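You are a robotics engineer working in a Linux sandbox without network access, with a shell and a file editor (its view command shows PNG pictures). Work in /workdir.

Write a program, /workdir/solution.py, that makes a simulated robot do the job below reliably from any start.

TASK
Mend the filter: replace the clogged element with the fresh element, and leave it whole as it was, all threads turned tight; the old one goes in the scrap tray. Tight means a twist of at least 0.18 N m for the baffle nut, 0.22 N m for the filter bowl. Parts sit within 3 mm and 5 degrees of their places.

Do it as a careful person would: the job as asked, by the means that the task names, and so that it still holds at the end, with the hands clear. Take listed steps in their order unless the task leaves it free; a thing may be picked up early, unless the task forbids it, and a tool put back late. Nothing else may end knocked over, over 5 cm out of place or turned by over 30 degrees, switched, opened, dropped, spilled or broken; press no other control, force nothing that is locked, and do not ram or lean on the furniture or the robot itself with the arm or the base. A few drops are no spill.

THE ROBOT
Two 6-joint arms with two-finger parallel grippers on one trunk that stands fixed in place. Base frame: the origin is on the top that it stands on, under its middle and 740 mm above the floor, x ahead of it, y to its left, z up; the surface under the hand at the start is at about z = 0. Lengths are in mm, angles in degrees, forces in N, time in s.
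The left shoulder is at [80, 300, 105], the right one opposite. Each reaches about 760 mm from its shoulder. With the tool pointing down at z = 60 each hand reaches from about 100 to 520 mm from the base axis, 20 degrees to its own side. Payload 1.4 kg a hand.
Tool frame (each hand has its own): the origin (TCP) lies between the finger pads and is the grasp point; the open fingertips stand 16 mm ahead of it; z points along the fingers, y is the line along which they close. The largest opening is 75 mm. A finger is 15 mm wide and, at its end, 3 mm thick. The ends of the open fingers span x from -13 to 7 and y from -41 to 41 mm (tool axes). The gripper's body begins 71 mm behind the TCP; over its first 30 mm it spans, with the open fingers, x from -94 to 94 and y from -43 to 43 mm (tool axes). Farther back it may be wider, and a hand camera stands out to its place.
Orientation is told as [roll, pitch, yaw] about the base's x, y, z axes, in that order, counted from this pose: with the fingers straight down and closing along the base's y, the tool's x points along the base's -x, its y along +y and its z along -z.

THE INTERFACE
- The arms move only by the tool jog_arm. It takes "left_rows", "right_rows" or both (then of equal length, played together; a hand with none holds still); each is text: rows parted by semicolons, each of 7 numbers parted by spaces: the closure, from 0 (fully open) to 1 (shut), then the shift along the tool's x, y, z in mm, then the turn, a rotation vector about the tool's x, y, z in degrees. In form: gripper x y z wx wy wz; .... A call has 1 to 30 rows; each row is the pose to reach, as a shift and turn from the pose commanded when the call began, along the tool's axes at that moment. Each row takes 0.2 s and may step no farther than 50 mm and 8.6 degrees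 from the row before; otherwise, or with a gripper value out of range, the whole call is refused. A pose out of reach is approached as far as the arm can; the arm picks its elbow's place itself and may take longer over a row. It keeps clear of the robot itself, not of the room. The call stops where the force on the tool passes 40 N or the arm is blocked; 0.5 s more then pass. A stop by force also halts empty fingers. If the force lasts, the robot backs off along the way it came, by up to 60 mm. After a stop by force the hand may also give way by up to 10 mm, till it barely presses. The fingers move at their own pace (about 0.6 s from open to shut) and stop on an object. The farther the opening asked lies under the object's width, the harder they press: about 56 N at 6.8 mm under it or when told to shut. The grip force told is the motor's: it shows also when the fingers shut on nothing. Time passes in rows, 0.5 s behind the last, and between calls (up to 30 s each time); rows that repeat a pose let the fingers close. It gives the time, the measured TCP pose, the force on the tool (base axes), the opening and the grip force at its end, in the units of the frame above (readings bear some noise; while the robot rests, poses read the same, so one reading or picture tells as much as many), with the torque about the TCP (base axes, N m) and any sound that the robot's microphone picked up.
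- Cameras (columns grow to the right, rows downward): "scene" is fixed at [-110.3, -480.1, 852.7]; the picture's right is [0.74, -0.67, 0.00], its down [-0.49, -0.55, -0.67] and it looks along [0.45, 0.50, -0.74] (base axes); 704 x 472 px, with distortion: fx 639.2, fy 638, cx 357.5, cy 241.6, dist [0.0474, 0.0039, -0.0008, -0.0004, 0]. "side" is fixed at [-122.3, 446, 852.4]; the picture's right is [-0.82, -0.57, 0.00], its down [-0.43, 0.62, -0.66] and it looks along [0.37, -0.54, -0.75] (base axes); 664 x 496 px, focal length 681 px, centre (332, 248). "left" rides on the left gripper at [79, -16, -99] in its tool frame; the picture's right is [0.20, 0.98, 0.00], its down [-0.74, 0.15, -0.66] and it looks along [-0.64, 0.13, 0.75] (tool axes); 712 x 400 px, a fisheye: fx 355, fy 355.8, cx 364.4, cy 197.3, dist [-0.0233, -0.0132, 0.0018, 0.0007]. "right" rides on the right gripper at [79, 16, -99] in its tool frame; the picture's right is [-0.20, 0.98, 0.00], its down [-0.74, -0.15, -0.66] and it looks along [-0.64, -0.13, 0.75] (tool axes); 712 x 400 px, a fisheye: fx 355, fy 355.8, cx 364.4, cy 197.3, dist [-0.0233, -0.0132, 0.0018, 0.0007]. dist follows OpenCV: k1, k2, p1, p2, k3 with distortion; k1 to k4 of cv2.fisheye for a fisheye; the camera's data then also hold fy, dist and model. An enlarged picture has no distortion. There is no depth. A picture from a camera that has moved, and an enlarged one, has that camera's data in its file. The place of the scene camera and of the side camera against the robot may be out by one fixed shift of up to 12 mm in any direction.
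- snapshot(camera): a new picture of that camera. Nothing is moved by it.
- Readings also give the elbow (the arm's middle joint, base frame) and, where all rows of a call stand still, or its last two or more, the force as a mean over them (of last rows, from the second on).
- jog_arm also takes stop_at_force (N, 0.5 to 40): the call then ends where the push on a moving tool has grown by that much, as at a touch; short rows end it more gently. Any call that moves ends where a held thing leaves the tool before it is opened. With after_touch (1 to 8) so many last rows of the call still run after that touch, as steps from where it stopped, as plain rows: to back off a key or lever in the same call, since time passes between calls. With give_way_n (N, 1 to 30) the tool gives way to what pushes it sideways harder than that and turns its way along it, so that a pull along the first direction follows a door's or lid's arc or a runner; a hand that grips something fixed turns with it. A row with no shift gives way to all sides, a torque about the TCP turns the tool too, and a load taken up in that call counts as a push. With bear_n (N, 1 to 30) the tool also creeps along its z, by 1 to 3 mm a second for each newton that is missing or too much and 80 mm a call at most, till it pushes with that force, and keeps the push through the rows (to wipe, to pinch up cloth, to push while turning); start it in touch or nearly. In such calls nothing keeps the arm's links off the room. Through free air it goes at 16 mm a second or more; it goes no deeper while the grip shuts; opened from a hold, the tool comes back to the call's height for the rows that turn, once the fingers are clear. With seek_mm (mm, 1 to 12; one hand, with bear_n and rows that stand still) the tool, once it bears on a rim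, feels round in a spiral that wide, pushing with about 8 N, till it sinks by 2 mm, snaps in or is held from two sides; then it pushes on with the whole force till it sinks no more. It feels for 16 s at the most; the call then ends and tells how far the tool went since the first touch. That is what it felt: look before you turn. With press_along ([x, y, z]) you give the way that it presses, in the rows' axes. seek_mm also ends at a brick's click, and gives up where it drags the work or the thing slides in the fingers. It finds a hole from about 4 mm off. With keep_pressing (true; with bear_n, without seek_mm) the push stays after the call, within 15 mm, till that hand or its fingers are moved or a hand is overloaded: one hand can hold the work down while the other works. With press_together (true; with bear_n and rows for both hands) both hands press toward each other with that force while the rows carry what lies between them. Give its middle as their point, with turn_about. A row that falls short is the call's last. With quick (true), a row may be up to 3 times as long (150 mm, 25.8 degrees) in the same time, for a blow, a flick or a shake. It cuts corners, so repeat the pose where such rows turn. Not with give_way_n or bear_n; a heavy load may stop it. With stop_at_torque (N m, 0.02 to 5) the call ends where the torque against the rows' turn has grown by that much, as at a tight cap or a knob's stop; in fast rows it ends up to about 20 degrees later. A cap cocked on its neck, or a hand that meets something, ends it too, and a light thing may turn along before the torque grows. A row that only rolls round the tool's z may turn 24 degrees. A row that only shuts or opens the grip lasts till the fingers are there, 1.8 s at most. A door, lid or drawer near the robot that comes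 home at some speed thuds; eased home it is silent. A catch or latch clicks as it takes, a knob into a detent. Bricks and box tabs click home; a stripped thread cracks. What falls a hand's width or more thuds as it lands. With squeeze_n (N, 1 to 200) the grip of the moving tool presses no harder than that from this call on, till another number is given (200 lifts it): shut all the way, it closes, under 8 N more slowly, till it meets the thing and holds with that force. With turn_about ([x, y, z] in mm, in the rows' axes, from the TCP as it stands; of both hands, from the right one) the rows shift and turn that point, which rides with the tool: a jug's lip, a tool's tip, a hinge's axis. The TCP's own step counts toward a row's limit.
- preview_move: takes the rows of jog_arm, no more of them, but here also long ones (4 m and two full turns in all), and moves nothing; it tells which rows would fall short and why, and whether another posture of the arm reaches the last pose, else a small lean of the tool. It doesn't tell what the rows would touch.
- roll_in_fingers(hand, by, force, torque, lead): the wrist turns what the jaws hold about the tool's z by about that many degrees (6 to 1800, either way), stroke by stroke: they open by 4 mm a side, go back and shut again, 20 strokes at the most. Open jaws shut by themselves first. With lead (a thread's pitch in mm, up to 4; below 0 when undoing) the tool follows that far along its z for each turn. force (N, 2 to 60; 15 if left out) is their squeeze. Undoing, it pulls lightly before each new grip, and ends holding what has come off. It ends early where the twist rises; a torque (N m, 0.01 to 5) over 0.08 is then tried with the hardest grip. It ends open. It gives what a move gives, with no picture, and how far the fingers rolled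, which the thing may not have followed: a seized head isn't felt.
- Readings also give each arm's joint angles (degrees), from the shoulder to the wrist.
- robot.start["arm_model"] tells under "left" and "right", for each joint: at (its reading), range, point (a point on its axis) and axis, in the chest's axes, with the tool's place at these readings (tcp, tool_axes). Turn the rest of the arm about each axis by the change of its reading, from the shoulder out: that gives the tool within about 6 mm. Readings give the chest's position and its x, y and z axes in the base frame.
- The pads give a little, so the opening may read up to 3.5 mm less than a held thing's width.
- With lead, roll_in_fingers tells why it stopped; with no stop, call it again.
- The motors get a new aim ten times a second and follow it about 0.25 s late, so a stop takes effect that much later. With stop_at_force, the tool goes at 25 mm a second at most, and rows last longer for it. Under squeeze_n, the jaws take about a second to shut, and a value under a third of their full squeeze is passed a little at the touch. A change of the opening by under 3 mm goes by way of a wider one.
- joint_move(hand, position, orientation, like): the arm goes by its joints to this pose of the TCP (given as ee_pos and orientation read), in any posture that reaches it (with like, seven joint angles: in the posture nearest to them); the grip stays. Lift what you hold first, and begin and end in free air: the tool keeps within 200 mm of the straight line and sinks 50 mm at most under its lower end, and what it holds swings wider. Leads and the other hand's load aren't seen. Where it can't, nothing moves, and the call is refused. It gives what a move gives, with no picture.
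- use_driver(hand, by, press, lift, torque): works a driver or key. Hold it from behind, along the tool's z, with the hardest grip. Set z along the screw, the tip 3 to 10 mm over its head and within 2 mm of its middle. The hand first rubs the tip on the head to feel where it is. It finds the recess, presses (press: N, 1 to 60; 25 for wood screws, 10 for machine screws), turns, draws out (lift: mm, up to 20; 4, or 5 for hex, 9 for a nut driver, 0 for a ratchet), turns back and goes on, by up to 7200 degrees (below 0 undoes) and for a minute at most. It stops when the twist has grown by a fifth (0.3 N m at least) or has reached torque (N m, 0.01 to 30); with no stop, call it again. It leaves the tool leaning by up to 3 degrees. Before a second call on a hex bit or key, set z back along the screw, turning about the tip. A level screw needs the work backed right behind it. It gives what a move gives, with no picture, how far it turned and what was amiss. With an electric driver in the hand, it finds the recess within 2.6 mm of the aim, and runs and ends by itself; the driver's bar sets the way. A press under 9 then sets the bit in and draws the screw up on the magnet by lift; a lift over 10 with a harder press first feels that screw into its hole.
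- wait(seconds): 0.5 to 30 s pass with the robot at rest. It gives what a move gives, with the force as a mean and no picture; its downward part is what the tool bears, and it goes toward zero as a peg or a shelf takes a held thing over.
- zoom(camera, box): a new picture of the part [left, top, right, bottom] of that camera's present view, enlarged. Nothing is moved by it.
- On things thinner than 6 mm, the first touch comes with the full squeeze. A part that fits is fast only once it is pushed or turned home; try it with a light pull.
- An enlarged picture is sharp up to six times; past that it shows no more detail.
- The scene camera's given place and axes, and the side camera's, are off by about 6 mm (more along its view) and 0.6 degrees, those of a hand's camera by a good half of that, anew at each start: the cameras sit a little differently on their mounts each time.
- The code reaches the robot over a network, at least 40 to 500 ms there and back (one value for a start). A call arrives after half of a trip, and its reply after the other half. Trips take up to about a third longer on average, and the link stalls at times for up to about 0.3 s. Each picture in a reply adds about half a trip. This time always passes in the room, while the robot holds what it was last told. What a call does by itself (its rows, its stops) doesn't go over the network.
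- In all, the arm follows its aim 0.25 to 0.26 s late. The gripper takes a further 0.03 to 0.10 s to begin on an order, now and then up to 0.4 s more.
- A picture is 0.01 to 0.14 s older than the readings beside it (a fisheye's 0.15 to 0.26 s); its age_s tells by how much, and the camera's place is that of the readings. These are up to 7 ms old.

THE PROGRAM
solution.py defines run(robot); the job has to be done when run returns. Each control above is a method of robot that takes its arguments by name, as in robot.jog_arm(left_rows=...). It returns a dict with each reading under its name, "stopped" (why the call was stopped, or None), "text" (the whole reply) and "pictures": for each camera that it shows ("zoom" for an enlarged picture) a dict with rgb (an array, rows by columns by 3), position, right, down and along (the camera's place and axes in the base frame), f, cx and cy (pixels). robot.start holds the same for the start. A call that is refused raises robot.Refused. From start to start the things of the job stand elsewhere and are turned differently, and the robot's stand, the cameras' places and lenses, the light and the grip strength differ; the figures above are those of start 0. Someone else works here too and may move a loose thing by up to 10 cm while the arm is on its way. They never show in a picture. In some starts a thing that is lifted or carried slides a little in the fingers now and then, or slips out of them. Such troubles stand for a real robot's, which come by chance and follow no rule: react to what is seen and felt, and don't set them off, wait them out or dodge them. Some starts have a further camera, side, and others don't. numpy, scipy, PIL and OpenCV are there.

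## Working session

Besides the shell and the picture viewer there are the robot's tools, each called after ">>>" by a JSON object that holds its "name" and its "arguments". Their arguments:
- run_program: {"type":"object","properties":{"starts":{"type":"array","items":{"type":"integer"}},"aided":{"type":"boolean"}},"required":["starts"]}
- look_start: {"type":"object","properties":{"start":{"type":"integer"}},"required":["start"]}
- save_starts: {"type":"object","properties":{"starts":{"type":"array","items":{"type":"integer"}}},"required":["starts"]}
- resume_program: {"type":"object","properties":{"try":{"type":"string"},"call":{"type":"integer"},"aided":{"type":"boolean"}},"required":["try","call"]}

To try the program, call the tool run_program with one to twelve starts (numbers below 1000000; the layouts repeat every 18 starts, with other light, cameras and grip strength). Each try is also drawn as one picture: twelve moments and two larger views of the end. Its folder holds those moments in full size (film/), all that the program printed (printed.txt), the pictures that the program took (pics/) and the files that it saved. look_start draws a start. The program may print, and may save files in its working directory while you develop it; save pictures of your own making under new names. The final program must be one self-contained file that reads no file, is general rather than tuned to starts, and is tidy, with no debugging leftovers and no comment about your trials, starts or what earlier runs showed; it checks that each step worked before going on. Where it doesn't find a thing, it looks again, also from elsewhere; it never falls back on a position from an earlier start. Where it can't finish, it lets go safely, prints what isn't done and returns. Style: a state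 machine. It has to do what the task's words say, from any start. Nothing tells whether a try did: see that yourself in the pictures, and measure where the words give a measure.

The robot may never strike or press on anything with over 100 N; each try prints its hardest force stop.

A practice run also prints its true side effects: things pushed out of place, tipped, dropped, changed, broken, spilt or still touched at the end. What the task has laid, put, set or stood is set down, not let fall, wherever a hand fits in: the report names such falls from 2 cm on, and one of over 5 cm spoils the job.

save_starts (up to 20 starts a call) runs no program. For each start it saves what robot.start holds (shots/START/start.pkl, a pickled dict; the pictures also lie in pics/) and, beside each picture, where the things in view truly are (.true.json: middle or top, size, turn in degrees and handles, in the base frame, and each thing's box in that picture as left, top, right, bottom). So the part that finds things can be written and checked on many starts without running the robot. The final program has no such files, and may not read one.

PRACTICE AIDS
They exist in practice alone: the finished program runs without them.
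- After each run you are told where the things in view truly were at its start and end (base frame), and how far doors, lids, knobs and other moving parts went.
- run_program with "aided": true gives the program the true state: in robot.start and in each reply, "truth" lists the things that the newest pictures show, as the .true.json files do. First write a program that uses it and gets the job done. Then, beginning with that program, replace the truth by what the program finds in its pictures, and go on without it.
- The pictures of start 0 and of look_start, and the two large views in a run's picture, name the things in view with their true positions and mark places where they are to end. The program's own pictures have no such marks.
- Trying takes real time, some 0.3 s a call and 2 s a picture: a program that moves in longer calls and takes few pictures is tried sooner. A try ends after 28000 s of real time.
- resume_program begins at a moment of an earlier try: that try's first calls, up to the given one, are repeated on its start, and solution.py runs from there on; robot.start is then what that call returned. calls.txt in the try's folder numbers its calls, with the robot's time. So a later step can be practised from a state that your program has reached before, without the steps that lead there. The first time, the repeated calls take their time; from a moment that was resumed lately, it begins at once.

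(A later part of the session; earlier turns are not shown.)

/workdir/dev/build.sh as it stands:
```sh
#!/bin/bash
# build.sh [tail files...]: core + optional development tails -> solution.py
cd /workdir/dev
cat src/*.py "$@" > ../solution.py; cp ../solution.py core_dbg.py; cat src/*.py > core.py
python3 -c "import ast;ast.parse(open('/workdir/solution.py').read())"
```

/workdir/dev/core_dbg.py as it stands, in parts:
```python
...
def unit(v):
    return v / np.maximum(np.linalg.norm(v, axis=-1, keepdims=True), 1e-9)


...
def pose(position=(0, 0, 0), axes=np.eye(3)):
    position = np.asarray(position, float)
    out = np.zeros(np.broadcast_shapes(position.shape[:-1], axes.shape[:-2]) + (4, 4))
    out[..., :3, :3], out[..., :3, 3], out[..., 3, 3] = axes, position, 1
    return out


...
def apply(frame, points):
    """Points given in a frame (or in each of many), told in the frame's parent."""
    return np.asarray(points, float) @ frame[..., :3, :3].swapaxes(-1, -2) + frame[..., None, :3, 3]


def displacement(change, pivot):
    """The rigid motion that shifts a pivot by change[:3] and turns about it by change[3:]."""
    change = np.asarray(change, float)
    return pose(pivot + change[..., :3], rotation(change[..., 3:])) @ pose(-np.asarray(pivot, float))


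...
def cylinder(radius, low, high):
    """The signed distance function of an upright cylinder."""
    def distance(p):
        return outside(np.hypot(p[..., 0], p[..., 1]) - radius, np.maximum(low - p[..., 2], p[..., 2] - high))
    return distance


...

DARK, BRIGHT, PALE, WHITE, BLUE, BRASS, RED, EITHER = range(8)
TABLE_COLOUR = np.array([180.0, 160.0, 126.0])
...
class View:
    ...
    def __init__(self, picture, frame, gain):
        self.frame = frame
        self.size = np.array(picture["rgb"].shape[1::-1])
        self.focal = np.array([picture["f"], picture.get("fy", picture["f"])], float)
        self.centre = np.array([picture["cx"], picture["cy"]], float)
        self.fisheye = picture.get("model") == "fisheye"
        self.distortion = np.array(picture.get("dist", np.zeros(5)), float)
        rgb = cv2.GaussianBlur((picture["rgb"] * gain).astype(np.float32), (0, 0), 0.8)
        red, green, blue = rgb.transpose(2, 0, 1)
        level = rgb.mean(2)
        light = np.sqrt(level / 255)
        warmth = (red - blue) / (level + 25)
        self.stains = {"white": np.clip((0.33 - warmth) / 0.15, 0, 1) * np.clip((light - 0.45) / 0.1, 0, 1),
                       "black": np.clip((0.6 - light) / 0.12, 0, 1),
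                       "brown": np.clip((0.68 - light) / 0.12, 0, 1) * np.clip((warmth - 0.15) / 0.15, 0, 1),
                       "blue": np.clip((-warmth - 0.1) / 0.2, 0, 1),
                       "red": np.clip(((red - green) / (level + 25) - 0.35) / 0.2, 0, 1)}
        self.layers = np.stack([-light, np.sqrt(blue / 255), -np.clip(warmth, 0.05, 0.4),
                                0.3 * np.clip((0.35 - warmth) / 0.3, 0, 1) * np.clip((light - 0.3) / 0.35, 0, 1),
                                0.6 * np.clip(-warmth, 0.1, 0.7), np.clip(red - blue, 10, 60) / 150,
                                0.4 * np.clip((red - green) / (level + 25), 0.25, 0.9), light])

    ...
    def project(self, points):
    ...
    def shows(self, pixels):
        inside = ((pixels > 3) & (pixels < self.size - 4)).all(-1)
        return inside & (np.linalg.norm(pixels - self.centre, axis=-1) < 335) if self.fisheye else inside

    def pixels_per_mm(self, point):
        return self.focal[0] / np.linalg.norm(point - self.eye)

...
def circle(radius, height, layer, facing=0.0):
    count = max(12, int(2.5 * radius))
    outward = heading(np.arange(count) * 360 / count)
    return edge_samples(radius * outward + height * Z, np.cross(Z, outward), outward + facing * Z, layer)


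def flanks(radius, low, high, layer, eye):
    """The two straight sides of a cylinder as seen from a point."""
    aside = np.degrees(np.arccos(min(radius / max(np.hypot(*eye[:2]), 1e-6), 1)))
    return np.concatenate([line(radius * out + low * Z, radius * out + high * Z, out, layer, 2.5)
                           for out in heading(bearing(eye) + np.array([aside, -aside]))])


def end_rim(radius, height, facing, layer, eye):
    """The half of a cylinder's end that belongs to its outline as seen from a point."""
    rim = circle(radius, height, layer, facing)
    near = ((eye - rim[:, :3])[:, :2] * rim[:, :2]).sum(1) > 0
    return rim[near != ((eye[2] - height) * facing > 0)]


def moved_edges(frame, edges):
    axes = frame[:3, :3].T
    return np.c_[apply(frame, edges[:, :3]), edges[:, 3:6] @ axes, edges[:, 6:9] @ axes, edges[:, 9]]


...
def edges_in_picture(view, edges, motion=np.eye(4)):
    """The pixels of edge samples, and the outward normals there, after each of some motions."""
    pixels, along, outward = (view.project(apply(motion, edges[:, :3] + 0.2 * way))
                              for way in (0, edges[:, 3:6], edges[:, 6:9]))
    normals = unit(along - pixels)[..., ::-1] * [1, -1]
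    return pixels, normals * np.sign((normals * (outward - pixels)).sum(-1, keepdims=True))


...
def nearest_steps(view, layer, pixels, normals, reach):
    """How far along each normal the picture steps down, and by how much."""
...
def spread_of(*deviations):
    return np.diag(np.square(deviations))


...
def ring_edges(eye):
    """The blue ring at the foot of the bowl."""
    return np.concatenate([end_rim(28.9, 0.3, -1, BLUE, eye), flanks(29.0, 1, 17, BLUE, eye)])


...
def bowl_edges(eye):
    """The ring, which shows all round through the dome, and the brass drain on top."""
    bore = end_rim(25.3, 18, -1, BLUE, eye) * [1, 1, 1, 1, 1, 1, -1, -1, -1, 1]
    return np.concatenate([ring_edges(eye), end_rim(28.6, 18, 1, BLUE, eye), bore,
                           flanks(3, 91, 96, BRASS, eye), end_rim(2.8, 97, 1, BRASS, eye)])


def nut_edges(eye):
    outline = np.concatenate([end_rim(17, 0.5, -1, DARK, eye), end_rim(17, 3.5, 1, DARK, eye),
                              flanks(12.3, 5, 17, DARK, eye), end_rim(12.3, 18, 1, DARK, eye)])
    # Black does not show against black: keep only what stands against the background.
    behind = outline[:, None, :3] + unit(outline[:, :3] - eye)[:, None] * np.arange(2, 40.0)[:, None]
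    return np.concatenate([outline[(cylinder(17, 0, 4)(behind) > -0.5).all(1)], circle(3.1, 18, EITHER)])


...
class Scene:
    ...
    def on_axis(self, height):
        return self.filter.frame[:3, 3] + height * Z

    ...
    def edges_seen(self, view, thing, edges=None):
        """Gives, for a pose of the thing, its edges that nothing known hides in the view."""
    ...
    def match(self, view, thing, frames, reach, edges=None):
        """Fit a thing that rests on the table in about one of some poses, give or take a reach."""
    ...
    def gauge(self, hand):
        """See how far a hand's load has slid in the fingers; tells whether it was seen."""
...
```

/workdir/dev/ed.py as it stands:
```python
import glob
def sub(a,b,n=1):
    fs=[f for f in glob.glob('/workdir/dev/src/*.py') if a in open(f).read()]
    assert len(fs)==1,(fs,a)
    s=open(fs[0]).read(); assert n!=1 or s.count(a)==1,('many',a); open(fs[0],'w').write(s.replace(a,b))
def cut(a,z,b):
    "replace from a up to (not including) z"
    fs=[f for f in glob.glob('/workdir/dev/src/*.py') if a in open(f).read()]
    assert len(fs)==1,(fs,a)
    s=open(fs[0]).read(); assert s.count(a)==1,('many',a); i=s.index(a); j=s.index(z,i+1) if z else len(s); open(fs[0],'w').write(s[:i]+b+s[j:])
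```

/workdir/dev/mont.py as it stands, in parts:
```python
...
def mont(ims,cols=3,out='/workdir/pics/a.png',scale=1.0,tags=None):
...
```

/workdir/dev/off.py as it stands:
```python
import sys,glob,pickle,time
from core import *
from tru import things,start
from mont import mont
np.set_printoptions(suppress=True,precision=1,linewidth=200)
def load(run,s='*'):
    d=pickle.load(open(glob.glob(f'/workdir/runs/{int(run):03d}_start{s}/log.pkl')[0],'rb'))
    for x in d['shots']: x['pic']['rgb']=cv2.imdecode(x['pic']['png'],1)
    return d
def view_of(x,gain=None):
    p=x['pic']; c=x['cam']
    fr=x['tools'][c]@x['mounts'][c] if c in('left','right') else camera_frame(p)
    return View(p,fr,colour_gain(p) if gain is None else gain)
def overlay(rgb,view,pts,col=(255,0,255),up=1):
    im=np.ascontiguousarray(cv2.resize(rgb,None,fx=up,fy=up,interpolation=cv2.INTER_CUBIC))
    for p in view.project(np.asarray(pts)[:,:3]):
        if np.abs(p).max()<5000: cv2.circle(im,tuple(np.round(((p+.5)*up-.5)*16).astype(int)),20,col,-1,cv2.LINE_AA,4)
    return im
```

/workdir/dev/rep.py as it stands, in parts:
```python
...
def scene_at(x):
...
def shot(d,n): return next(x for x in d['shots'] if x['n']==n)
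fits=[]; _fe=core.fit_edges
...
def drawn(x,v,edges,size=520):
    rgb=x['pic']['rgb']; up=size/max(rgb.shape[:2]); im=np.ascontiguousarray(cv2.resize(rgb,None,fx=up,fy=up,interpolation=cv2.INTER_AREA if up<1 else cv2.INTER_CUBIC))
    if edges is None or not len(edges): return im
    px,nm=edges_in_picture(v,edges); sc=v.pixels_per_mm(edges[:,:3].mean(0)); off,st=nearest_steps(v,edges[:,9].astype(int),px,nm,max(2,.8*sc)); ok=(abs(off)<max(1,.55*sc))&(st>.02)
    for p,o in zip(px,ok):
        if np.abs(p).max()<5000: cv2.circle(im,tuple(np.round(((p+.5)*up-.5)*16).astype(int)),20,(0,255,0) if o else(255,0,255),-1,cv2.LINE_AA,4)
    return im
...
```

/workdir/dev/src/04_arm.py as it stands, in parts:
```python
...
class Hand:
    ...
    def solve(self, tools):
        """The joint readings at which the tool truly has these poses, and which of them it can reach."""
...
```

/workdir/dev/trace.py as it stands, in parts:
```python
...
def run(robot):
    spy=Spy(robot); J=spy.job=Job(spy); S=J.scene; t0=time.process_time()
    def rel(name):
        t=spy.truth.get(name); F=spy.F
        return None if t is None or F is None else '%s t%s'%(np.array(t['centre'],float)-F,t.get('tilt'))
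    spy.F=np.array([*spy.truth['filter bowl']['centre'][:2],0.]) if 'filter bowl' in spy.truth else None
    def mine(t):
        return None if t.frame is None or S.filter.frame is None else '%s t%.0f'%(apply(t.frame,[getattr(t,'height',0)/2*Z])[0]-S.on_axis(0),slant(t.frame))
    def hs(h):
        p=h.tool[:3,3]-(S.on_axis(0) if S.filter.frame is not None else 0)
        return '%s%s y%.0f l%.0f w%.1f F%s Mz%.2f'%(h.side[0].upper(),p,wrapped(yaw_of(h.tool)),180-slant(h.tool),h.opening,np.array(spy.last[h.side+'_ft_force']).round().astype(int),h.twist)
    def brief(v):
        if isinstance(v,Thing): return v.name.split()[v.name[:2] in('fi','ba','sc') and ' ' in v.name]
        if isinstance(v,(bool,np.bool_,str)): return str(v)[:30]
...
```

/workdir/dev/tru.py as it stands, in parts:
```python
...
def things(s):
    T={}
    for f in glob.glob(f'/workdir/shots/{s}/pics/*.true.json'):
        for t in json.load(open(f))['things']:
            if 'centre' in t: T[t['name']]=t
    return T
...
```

```bash
cd /workdir; grep -h '^END' runs/025_*/log.txt; grep -h '^PROF' runs/025_start1/log.txt | sed 's/array//g' | tr -s ' '; for s in 2 3 11; do echo "-- $s"; grep -A14 'comes_up bowl True' runs/025_start$s/log.txt | cut -c1-210 | grep -v 'lift \|let_go' | head -9; done; echo; grep -A14 '== FIT_FRESH' runs/025_start17/log.txt | head -16 | cut -c1-220
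```

```text
END 354 707.1 Tue Dec 22 02:05:24 2026 Tue Dec 22 02:25:00 2026
END 159 382.9 Tue Dec 22 02:05:23 2026 Tue Dec 22 02:15:14 2026
END 256 558.4 Tue Dec 22 02:05:24 2026 Tue Dec 22 02:20:40 2026
END 158 371.9 Tue Dec 22 02:05:17 2026 Tue Dec 22 02:15:01 2026
END 164 429.5 Tue Dec 22 02:06:11 2026 Tue Dec 22 02:16:15 2026
END 347 720.8 Tue Dec 22 02:06:06 2026 Tue Dec 22 02:24:48 2026
PROF {('jog_arm', False, 'SURVE'): ([19. , 82.7, 89.6]), ('zoom', False, 'SURVE'): ([12. , 41.7, 0. ]), ('snapshot', False, 'SURVE'): ([ 6. , 20.4, 0. ]), ('jog_arm', False, 'REMOV'): ([ 75. , 151.7, 149. ]), ('zoom', False, 'REMOV'): ([ 9. , 23.2, 0. ]), ('jog_arm', True, 'REMOV'): ([ 38. , 175.9, 106.5]), ('zoom', True, 'REMOV'): ([3. , 7.4, 0. ]), ('jog_arm', False, 'SCRAP'): ([ 9. , 17.7, 18.6]), ('zoom', False, 'SCRAP'): ([3. , 6.4, 0. ]), ('jog_arm', True, 'SCRAP'): ([ 8. , 25.5, 20.2]), ('zoom', True, 'SCRAP'): ([4. , 8.9, 0. ]), ('snapshot', True, 'SCRAP'): ([1. , 2.9, 0. ]), ('jog_arm', False, 'FIT_F'): ([ 9. , 19.6, 19.1]), ('zoom', False, 'FIT_F'): ([1. , 2.2, 0. ]), ('jog_arm', True, 'FIT_F'): ([ 7. , 20.7, 15.6]), ('zoom', True, 'FIT_F'): ([3. , 7.2, 0. ]), ('jog_arm', False, 'FIT_N'): ([ 50. , 107.8, 89.6]), ('zoom', False, 'FIT_N'): ([3. , 6.6, 0. ]), ('jog_arm', True, 'FIT_N'): ([ 30. , 146.5, 74.6]), ('zoom', True, 'FIT_N'): ([3. , 7.9, 0. ]), ('jog_arm', False, 'FIT_B'): ([32. , 70.5, 60.1]), ('zoom', False, 'FIT_B'): ([2. , 4.3, 0. ]), ('jog_arm', True, 'FIT_B'): ([ 24. , 133.8, 64.2]), ('zoom', True, 'FIT_B'): ([3. , 8.2, 0. ])}
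-- 2
77 195s comes_up bowl True R[  2.7   2.5 104.6] y154 l0 w54.3 F[0 0 0] Mz0.00
79 198s gauge bowl True R[  1.7   2.  156.4] y154 l0 w54.3 F[ 0 -2 -1] Mz0.02 hold [-0.9  0.  39.3] -0 -0 q0.62 n74 me [  0.9   2.4 165.6] t1 true [ -1.   3. 166.] t1
82 205s gauge bowl True R[  79.1 -180.4   73.3] y27 l0 w54.3 F[-1  1  0] Mz-0.04 hold [-1.   0.1 40.2] -2 0 q0.61 n72 me [  79.9 -180.1   81.5] t1 true [  76. -180.   87.] t1
84 211s lower bowl -4.5 R[  80.3 -179.3   35.7] y27 l1 w54.3 F[0 0 6] Mz0.02
88 215s spot bowl False me None true [  78. -179.   49.] t0
90 220s spot bowl False q0.43 n52 me None true [  78. -179.   49.] t0
92 223s spot bowl False q0.33 n39 me None true [  78. -179.   49.] t0
94 226s spot bowl False q0.36 n44 me None true [  78. -179.   49.] t0
97 236s spot bowl False q0.31 n35 me None true [  78. -179.   49.] t0
-- 3
82 225s comes_up bowl True R[  0.7  -1.4 104.7] y117 l14 w54.4 F[-1 -1  0] Mz0.01
84 227s gauge bowl True R[ -0.2  -2.6 154.8] y117 l14 w54.4 F[0 1 0] Mz-0.02 hold [-3.7  0.2 42.6] 14 1 q0.59 n70 me [ -1.8   0.7 160.7] t1 true [ -1.  -1. 165.] t0
86 230s gauge bowl False R[ -1.2  -4.  157.8] y117 l15 w54.4 F[1 2 1] Mz0.03 hold [-3.7  0.2 42.6] 14 1 q0.45 n54 me [ -2.8  -0.8 163.8] t2 true [ -2.  -3. 168.] t1
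88 236s gauge bowl False R[  42.8 -179.8   81. ] y22 l15 w54.4 F[-1 -1  0] Mz0.01 hold [-3.7  0.2 42.6] 14 1 q0.46 n55 me [  46.2 -178.7   87. ] t1 true [  47. -177.   94.] t2
90 243s lower bowl -6.7 R[  42.  -181.5   35.9] y22 l14 w54.4 F[1 1 7] Mz-0.04
94 247s spot bowl False q0.36 n40 me None true [  46. -179.   49.] t0
96 255s spot bowl False q0.33 n39 me None true [  46. -179.   49.] t0
98 259s spot bowl False q0.36 n44 me None true [  46. -179.   49.] t0
100 263s spot bowl False q0.40 n42 me None true [  46. -179.   49.] t0
-- 11
76 192s comes_up bowl True R[  0.3  -1.4 103.9] y150 l1 w54.0 F[ 0 -1 -1] Mz0.00
78 195s gauge bowl False R[  0.5  -1.  157.2] y150 l1 w54.0 F[ 0 -1 -2] Mz-0.01 hold [-0.3  0.  38. ] 1 -0 q0.37 n44 me [  0.2  -0.9 167.7] t0 true [ -1.  -1. 167.] t0
81 203s gauge bowl False R[ 120.7 -155.5   73.2] y10 l1 w54.0 F[0 0 0] Mz0.00 hold [-0.3  0.  38. ] 1 -0 q0.52 n60 me [ 121.  -155.5   83.7] t0 true [ 123. -155.   85.] t1
85 211s lower bowl -1.6 R[ 123.8 -154.8   36.4] y10 l1 w54.0 F[0 0 4] Mz-0.01
89 215s spot bowl False me None true [ 127. -155.   49.] t0
91 221s spot bowl False q0.40 n47 me None true [ 127. -155.   49.] t0
93 225s spot bowl False q0.32 n39 me None true [ 127. -155.   49.] t0
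95 228s spot bowl False q0.38 n39 me None true [ 127. -155.   49.] t0
98 238s spot bowl False q0.25 n28 me None true [ 127. -155.   49.] t0

== FIT_FRESH 179 cpu 50
179 388s choose_grip fresh  left 42
183 399s look_at fresh True L[-131.9 -199.3   68.4] y-133 l42 w55.3 F[0 1 0] Mz0.04 q0.87 n87 me [-137.4 -203.    21.4] t0 true [-143. -194.   20.] t0
188 406s grip fresh  L[-134.9 -199.3   56.7] y-133 l42 w28.6 F[ 1 -1 -1] Mz0.00 hold [-4.4 -0.4 55.4] 38 0
189 407s lift fresh  L[-135.  -199.3   70.7] y-133 l42 w28.6 F[-1  3 -1] Mz0.00
190 407s gauge fresh True L[-135.  -199.3   70.7] y-133 l42 w28.6 F[-1  3 -1] Mz0.00 hold [-4.6 -0.5 55.2] 39 1 q0.86 n54 me [-137.8 -202.9   35.6] t0 true [-143. -195.   34.] t0
192 408s correct fresh False L[-134.5 -198.7   70.1] y-133 l42 w28.6 F[-1  6 -2] Mz0.00 d [ 0.  0.  0. -0.  0.  0.]
193 408s gauge fresh True L[-134.5 -198.7   70.1] y-133 l42 w28.6 F[-1  6 -2] Mz0.00 hold [-4.4 -0.6 55.2] 38 1 q0.86 n54 me [-137.3 -202.3   34.9] t1 true [-144. -194.   34.] t0
     ! 194 stopped in row 8 (left hand): the held thing left the tool; the commanded pose is now the measured one
196 416s lower fresh ! L[ -3.8   4.4 116.7] y-59 l42 w0.2 F[-1  1  4] Mz0.01
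SETBACK 196 the fresh element has slipped out of the fingers
198 419s lift   L[ -5.1   3.7 152.3] y-59 l42 w75.2 F[ 0  0 -1] Mz0.00
198 419s let_go   L[ -5.1   3.7 152.3] y-59 l42 w75.2 F[ 0  0 -1] Mz0.00
== FIT_FRESH 198 cpu 53
202 432s spot fresh False q0.24 n24 me None true [-122.    5.   15.] t90
204 436s spot fresh False q0.31 n31 me None true [-122.    5.   15.] t90
```

```bash
cd /workdir/dev; python3 - <<'E'
from rep import *
ims=[];tags=[]
for s,ns in((2,[79,82,87]),(3,[84,88,93]),(11,[78,81,88])):
    d=load(25,s)
    for n in ns:
        x=shot(d,n); S,h,v=scene_at(x); del fits[:]
        if 'gauge' in x['stack']: S.gauge(h)
        else: S.match(v,S.bowl,[S.bowl.frame],18)
        f,e=max(fits,key=lambda f:f[0].count); ims.append(drawn(x,v,e,500)); tags.append('%d %d q%.2f'%(s,n,f.quality))
mont(ims,cols=3,tags=tags)
E
```

```text
(no output)
```

View /workdir/pics/a.png

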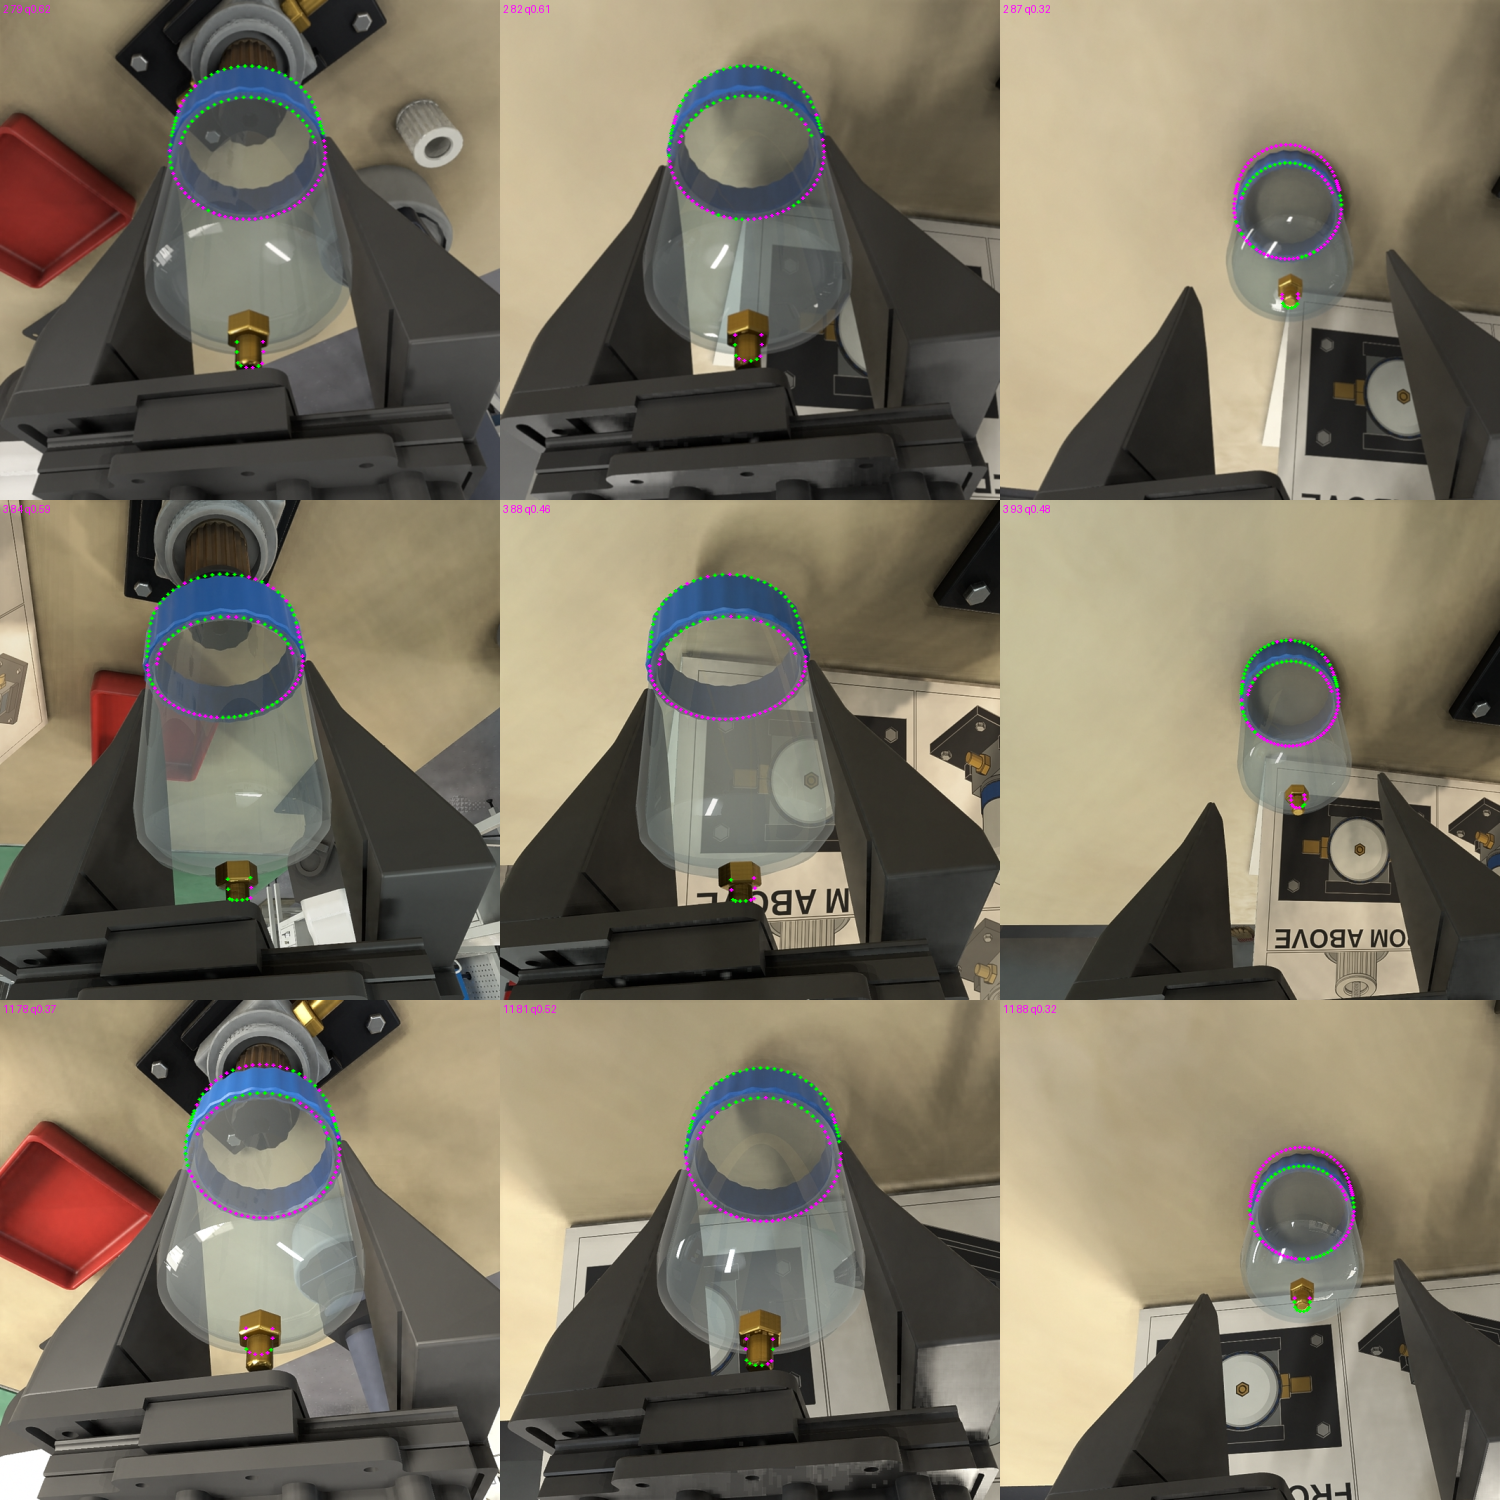

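```bash
cd /workdir/dev; python3 - <<'E'
from ed import *
sub("DARK, BRIGHT, PALE, WHITE, BLUE, BRASS, RED, EITHER = range(8)","DARK, BRIGHT, PALE, WHITE, BLUE, BRASS, GOLD, RED, EITHER = range(9)")
sub("0.6 * np.clip(-warmth, 0.1, 0.7), np.clip(red - blue, 10, 60) / 150,","0.6 * np.clip(-warmth, -0.2, 0.55), np.clip(red - blue, 10, 60) / 150,\n                                0.5 * np.clip(warmth, 0.33, 0.75),")
E
./build.sh trace.py
cat > bundle.py <<'E'
from rep import *
import glob,re
def views_of(name,runs,kinds=('gauge','look_at')):
    out=[]
    for run in runs:
        for p in sorted(glob.glob(f'/workdir/runs/{run:03d}_start*')):
            s=p.split('start')[1]; d=load(run,s); F=np.array([*things(int(s)%18)['filter bowl']['centre'][:2],0.])
            for x in d['shots']:
                if x['stack'][-1] not in kinds or x['pic'].get('model') or name not in x['truth'] or x['frames'][name] is None: continue
                S,h,v=scene_at(x); th=next(t for t in S.things if t.name==name)
                if (x['stack'][-1]=='gauge')!=(h.load is th): continue
                c=np.array(x['truth'][name]['centre'])-F+S.on_axis(0); fr=pose(c,th.frame[:3,:3] if h.load is th else np.eye(3))@pose(-getattr(th,'height',26)/2*Z)
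                if np.abs(v.project(c[None])[0]-356).max()>230 or np.linalg.norm(c-v.eye)>300: continue
                out.append((x,fr,'%d/%s/%d'%(run,s,x['n'])))
    return out
def bundle(name,V,model,P,free,iters=5,sd=2.0):
    cache=[]
    for x,fr,tag in V:
        S,h,v=scene_at(x); cache.append(v)
    for it in range(iters+1):
        A=np.eye(len(free))*0.3; b=np.zeros(len(free)); res=[]
        for (x,fr,tag),v in zip(V,cache):
            S,h,_=scene_at({**x,'pic':{**x['pic'],'rgb':x['pic']['rgb'][:8,:8]}}); th=next(t for t in S.things if t.name==name); ea=S.edges_seen(v,th,lambda e:model(e,**P)); sp=spread_of(sd,sd,sd,1.5,1.5,.1); pv=apply(fr,[th.height/2*Z])[0]
            f=_fe(v,ea,fr,sp,pv); seen=ea(f.frame); res.append((f,seen))
            if f.quality<0.45 or it==iters: continue
            eye=apply(np.linalg.inv(f.frame),[v.eye])[0]; E=moved_edges(f.frame,model(eye,**P)); m=(np.abs(E[:,None,:3]-seen[None,:,:3]).sum(-1).min(1)<1e-6)&v.shows(v.project(E[:,:3]))
            px,nm=edges_in_picture(v,E[m]); sc=v.pixels_per_mm(pv); reach=(2. if it<2 else 1.1)*sc; off,st=nearest_steps(v,E[m,9].astype(int),px,nm,reach)
            w=np.clip(st/.05,0,1)/(1+(off/(reach/1.8))**2)**2/np.hypot(1.5,.5*sc)**2
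            Jp=((v.project(apply(displacement(.01*np.eye(6),pv),E[m,:3]))-px)*nm).sum(-1).T/.01; Js=[]
            for k in free:
                E2=moved_edges(f.frame,model(eye,**{**P,k:P[k]+1e-4})); Js.append(((v.project(E2[m,:3])-px)*nm).sum(-1)/1e-4 if len(E2)==len(E) else 0*off)
            Js=np.array(Js).T; Hpp=Jp.T@(Jp*w[:,None])+np.linalg.inv(sp); Hps=Jp.T@(Js*w[:,None]); gp=Jp.T@(w*off)-np.linalg.inv(sp)@f.change
            A+=Js.T@(Js*w[:,None])-Hps.T@np.linalg.solve(Hpp,Hps); b+=Js.T@(w*off)-Hps.T@np.linalg.solve(Hpp,gp)
        ch=np.array([f.change for f,_ in res]); print(it,'q %.2f min %.2f'%(np.mean([f.quality for f,_ in res]),min(f.quality for f,_ in res)),'mean',ch.mean(0),'sd',ch.std(0),{k:round(P[k],2) for k in free},flush=True)
        if it<iters:
            for k,dv in zip(free,np.linalg.solve(A,b)): P[k]+=float(np.clip(1.3*dv,-1.5,1.5))
    order=np.argsort([f.quality for f,_ in res]); pick=list(order[:8])+list(order[8::max(1,len(order)//5)][:4])
    mont([drawn(V[i][0],cache[i],res[i][1],420) for i in pick],cols=4,tags=['%s q%.2f'%(V[i][2],res[i][0].quality) for i in pick]); return P
from rep import _fe
E
cat > b1.py <<'E'
from bundle import *
def model(eye,r0,z0,r1,z1,rb,zb,rh,zh,rn,zn):
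    bore=end_rim(rb,zb,-1,BLUE,eye)*[1,1,1,1,1,1,-1,-1,-1,1]
    return np.concatenate([end_rim(r0,z0,-1,BLUE,eye),flanks(29.0,1,17,BLUE,eye),end_rim(r1,z1,1,BLUE,eye),bore,end_rim(rh,zh,-1,GOLD,eye),end_rim(rh,zh+.01,-1,GOLD,eye),end_rim(rn,zn,1,GOLD,eye)])
V=views_of('filter bowl',(24,25)); print(len(V))
bundle('filter bowl',V,model,dict(r0=28.9,z0=.3,r1=28.6,z1=18.,rb=25.3,zb=18.,rh=5.5,zh=85.,rn=2.8,zn=97.),'r0 z0 r1 z1 rb zb rh zh zn'.split(),iters=6)
E
time python3 b1.py
```

```text
30
0 q 0.83 min 0.70 mean [ 0.5 -0.4 -0.2  0.   0.3 -0. ] sd [2.  3.  1.3 1.1 0.7 0. ] {'r0': 28.9, 'z0': 0.3, 'r1': 28.6, 'z1': 18.0, 'rb': 25.3, 'zb': 18.0, 'rh': 5.5, 'zh': 85.0, 'zn': 97.0}
1 q 0.91 min 0.75 mean [ 0.3 -0.6 -0.   0.4  0.1  0. ] sd [2.2 3.1 1.4 0.9 0.4 0. ] {'r0': 28.81, 'z0': 0.2, 'r1': 28.9, 'z1': 17.08, 'rb': 25.1, 'zb': 17.19, 'rh': 4.68, 'zh': 85.31, 'zn': 95.78}
2 q 0.92 min 0.74 mean [ 0.4 -0.5 -0.1  0.3  0.1  0. ] sd [2.2 3.1 1.4 0.8 0.4 0. ] {'r0': 28.8, 'z0': 0.09, 'r1': 28.9, 'z1': 17.13, 'rb': 25.03, 'zb': 16.89, 'rh': 4.6, 'zh': 85.08, 'zn': 95.52}
3 q 0.93 min 0.83 mean [ 0.3 -0.6  0.   0.3  0.1  0. ] sd [2.3 3.1 1.3 0.8 0.4 0. ] {'r0': 28.75, 'z0': 0.15, 'r1': 28.87, 'z1': 17.28, 'rb': 24.61, 'zb': 16.26, 'rh': 4.54, 'zh': 85.0, 'zn': 95.49}
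4 q 0.93 min 0.84 mean [ 0.3 -0.6  0.   0.3  0.1  0. ] sd [2.3 3.1 1.3 0.8 0.4 0. ] {'r0': 28.76, 'z0': 0.14, 'r1': 28.87, 'z1': 17.26, 'rb': 24.55, 'zb': 16.1, 'rh': 4.5, 'zh': 84.94, 'zn': 95.48}
5 q 0.93 min 0.84 mean [ 0.3 -0.6  0.   0.3  0.1  0. ] sd [2.3 3.1 1.4 0.8 0.4 0. ] {'r0': 28.77, 'z0': 0.14, 'r1': 28.87, 'z1': 17.25, 'rb': 24.54, 'zb': 16.08, 'rh': 4.48, 'zh': 84.92, 'zn': 95.48}
6 q 0.93 min 0.83 mean [ 0.3 -0.6  0.   0.3  0.1  0. ] sd [2.3 3.1 1.4 0.9 0.4 0. ] {'r0': 28.77, 'z0': 0.14, 'r1': 28.88, 'z1': 17.24, 'rb': 24.54, 'zb': 16.07, 'rh': 4.47, 'zh': 84.92, 'zn': 95.49}
real	1m8.945s
user	1m5.706s
sys	0m2.038s
```

View /workdir/pics/a.png

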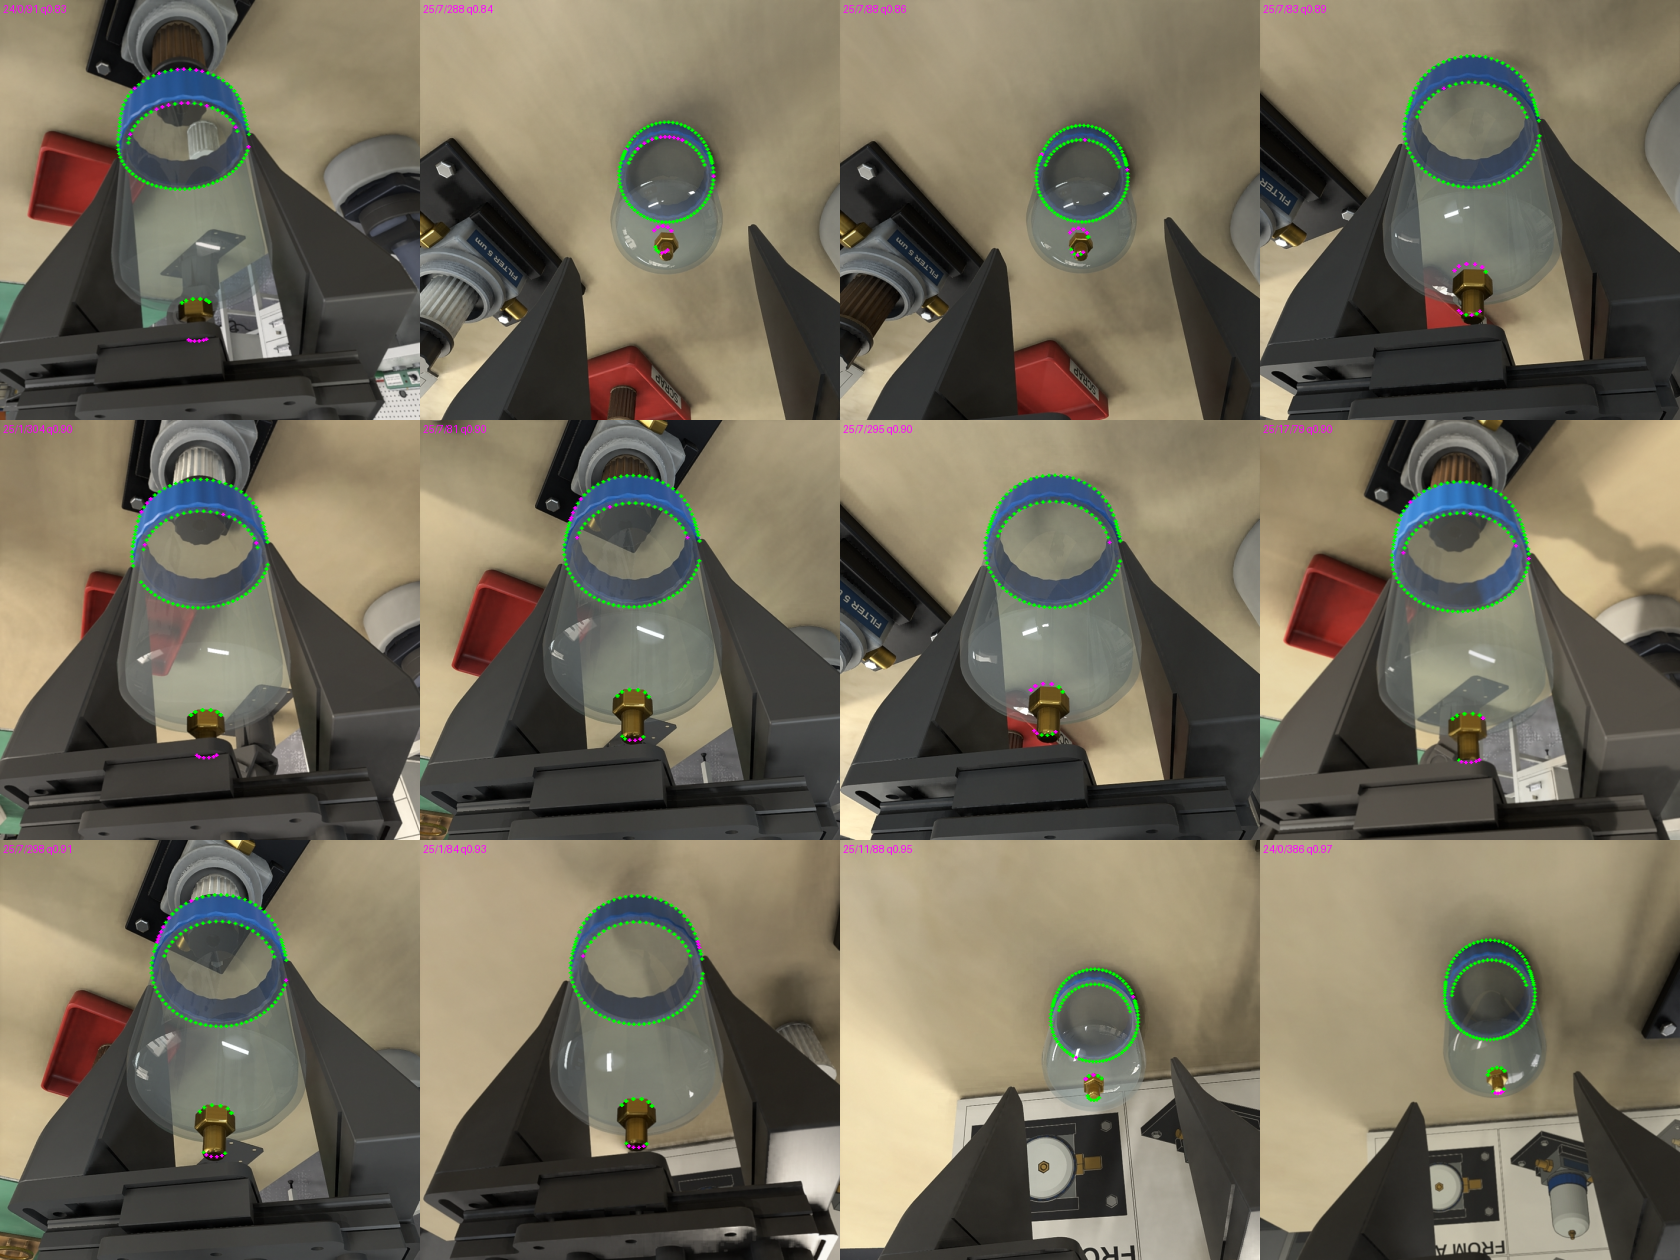

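```bash
cd /workdir/dev; python3 - <<'E'
from ed import *
cut("    bore = end_rim(25.3","def nut_edges",'''    bore = end_rim(24.5, 16.1, -1, BLUE, eye) * [1, 1, 1, 1, 1, 1, -1, -1, -1, 1]
    drain = end_rim(4.5, 85, -1, GOLD, eye)
    return np.concatenate([ring_edges(eye), end_rim(28.9, 17.2, 1, BLUE, eye), bore, drain, drain])


''')
sub("end_rim(28.9, 0.3, -1, BLUE, eye), flanks(29.0, 1, 17, BLUE, eye)","end_rim(28.8, 0.2, -1, BLUE, eye), flanks(29.0, 1, 17, BLUE, eye)")
E
./build.sh trace.py
cat > b2.py <<'E'
from bundle import *
def model(eye,r0,z0,r1,z1,rk,rt,zt,rh,zh):
    o=np.concatenate([end_rim(r0,z0,-1,DARK,eye),end_rim(r1,z1,1,DARK,eye),flanks(rk,5,17,DARK,eye),end_rim(rt,zt,1,DARK,eye)])
    behind=o[:,None,:3]+unit(o[:,:3]-eye)[:,None]*np.arange(2,40.0)[:,None]
    return np.concatenate([o[(cylinder(17,0,4)(behind)>-0.5).all(1)],circle(rh,zh,EITHER)])
V=views_of('baffle nut',(24,25)); print(len(V))
bundle('baffle nut',V,model,dict(r0=17,z0=.5,r1=17,z1=3.5,rk=12.3,rt=12.3,zt=18.,rh=3.1,zh=18.),'z0 rt zt rh zh'.split(),iters=3)
import shutil; shutil.copy('/workdir/pics/a.png','/workdir/pics/b.png')
E
cat > b3.py <<'E'
from bundle import *
for name,layer in(('clogged element',DARK),('fresh element',WHITE)):
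    def model(eye,rf,r0,z0,rc,zc,rh,zh):
        return np.concatenate([flanks(rf,3,37,layer,eye),end_rim(r0,z0,-1,layer,eye),circle(rc,zc,EITHER),circle(rh,zh,EITHER)])
    V=views_of(name,(24,25)); print(len(V))
    bundle(name,V,model,dict(rf=14.6,r0=15,z0=0.,rc=14.81,zc=40.,rh=8.3,zh=40.),'rf z0 rc zc rh zh'.split(),iters=3)
E
python3 b2.py > o2.txt & sleep 25; python3 b3.py; wait; cat o2.txt; grep -h 'look_at\|gauge' ../runs/025_start{1,7,17}/log.txt | awk '{print $1,$3,$4,$5}' | grep False
```

```text
12
0 q 0.66 min 0.25 mean [ 0.1  0.5 -0.   0.4 -0.8  0. ] sd [1.7 1.1 1.8 1.7 1.2 0. ] {'rf': 14.6, 'z0': 0.0, 'rc': 14.81, 'zc': 40.0, 'rh': 8.3, 'zh': 40.0}
1 q 0.69 min 0.21 mean [ 0.   0.7 -0.1  0.1 -1.2 -0. ] sd [1.6 1.4 1.7 1.5 1.1 0. ] {'rf': 14.81, 'z0': 0.15, 'rc': 14.97, 'zc': 39.44, 'rh': 8.1, 'zh': 39.38}
2 q 0.70 min 0.22 mean [ 0.1  0.7  0.1 -0.1 -1.4 -0. ] sd [1.6 1.4 1.7 1.5 1.3 0. ] {'rf': 14.91, 'z0': -0.14, 'rc': 15.16, 'zc': 38.89, 'rh': 7.97, 'zh': 38.89}
3 q 0.71 min 0.27 mean [ 0.   0.6  0.1  0.2 -1.3 -0. ] sd [1.8 1.3 1.8 1.4 1.1 0. ] {'rf': 14.86, 'z0': 0.09, 'rc': 15.33, 'zc': 38.66, 'rh': 7.87, 'zh': 38.63}
12
0 q 0.64 min 0.23 mean [ 0.2 -1.2 -0.4 -0.3 -0.5 -0. ] sd [0.9 0.7 0.7 1.  0.9 0. ] {'rf': 14.6, 'z0': 0.0, 'rc': 14.81, 'zc': 40.0, 'rh': 8.3, 'zh': 40.0}
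1 q 0.63 min 0.23 mean [ 0.  -1.2 -0.1 -0.2 -0.3 -0. ] sd [0.9 0.7 0.5 0.9 0.8 0. ] {'rf': 14.65, 'z0': -0.11, 'rc': 15.0, 'zc': 39.21, 'rh': 8.02, 'zh': 38.73}
2 q 0.64 min 0.11 mean [ 0.  -1.1 -0.1 -0.2 -0.1  0. ] sd [0.9 0.7 0.6 0.9 0.8 0. ] {'rf': 14.66, 'z0': -0.01, 'rc': 15.03, 'zc': 39.0, 'rh': 7.82, 'zh': 38.04}
3 q 0.65 min 0.18 mean [-0.  -1.1 -0.1 -0.3 -0.2  0. ] sd [0.9 0.8 0.6 0.9 0.8 0. ] {'rf': 14.73, 'z0': 0.02, 'rc': 14.99, 'zc': 39.01, 'rh': 7.77, 'zh': 37.92}
18
0 q 0.79 min 0.15 mean [-0.8  0.  -0.2  0.3  0.1  0. ] sd [1.4 2.  1.  0.2 0.2 0. ] {'z0': 0.5, 'rt': 12.3, 'zt': 18.0, 'rh': 3.1, 'zh': 18.0}
1 q 0.81 min 0.19 mean [-0.7  0.1  0.2  0.1  0.2  0. ] sd [1.4 2.1 1.1 0.2 0.4 0. ] {'z0': -0.15, 'rt': 12.6, 'zt': 16.6, 'rh': 3.33, 'zh': 17.17}
2 q 0.81 min 0.17 mean [-0.7  0.1  0.2  0.1  0.2  0. ] sd [1.4 2.1 1.1 0.2 0.4 0. ] {'z0': -0.27, 'rt': 12.62, 'zt': 16.52, 'rh': 3.33, 'zh': 17.09}
3 q 0.80 min 0.17 mean [-0.7  0.1  0.1  0.1  0.2  0. ] sd [1.4 2.1 1.1 0.3 0.4 0. ] {'z0': 0.03, 'rt': 12.61, 'zt': 16.82, 'rh': 3.32, 'zh': 17.34}
176 look_at tray False
301 gauge bowl False
```

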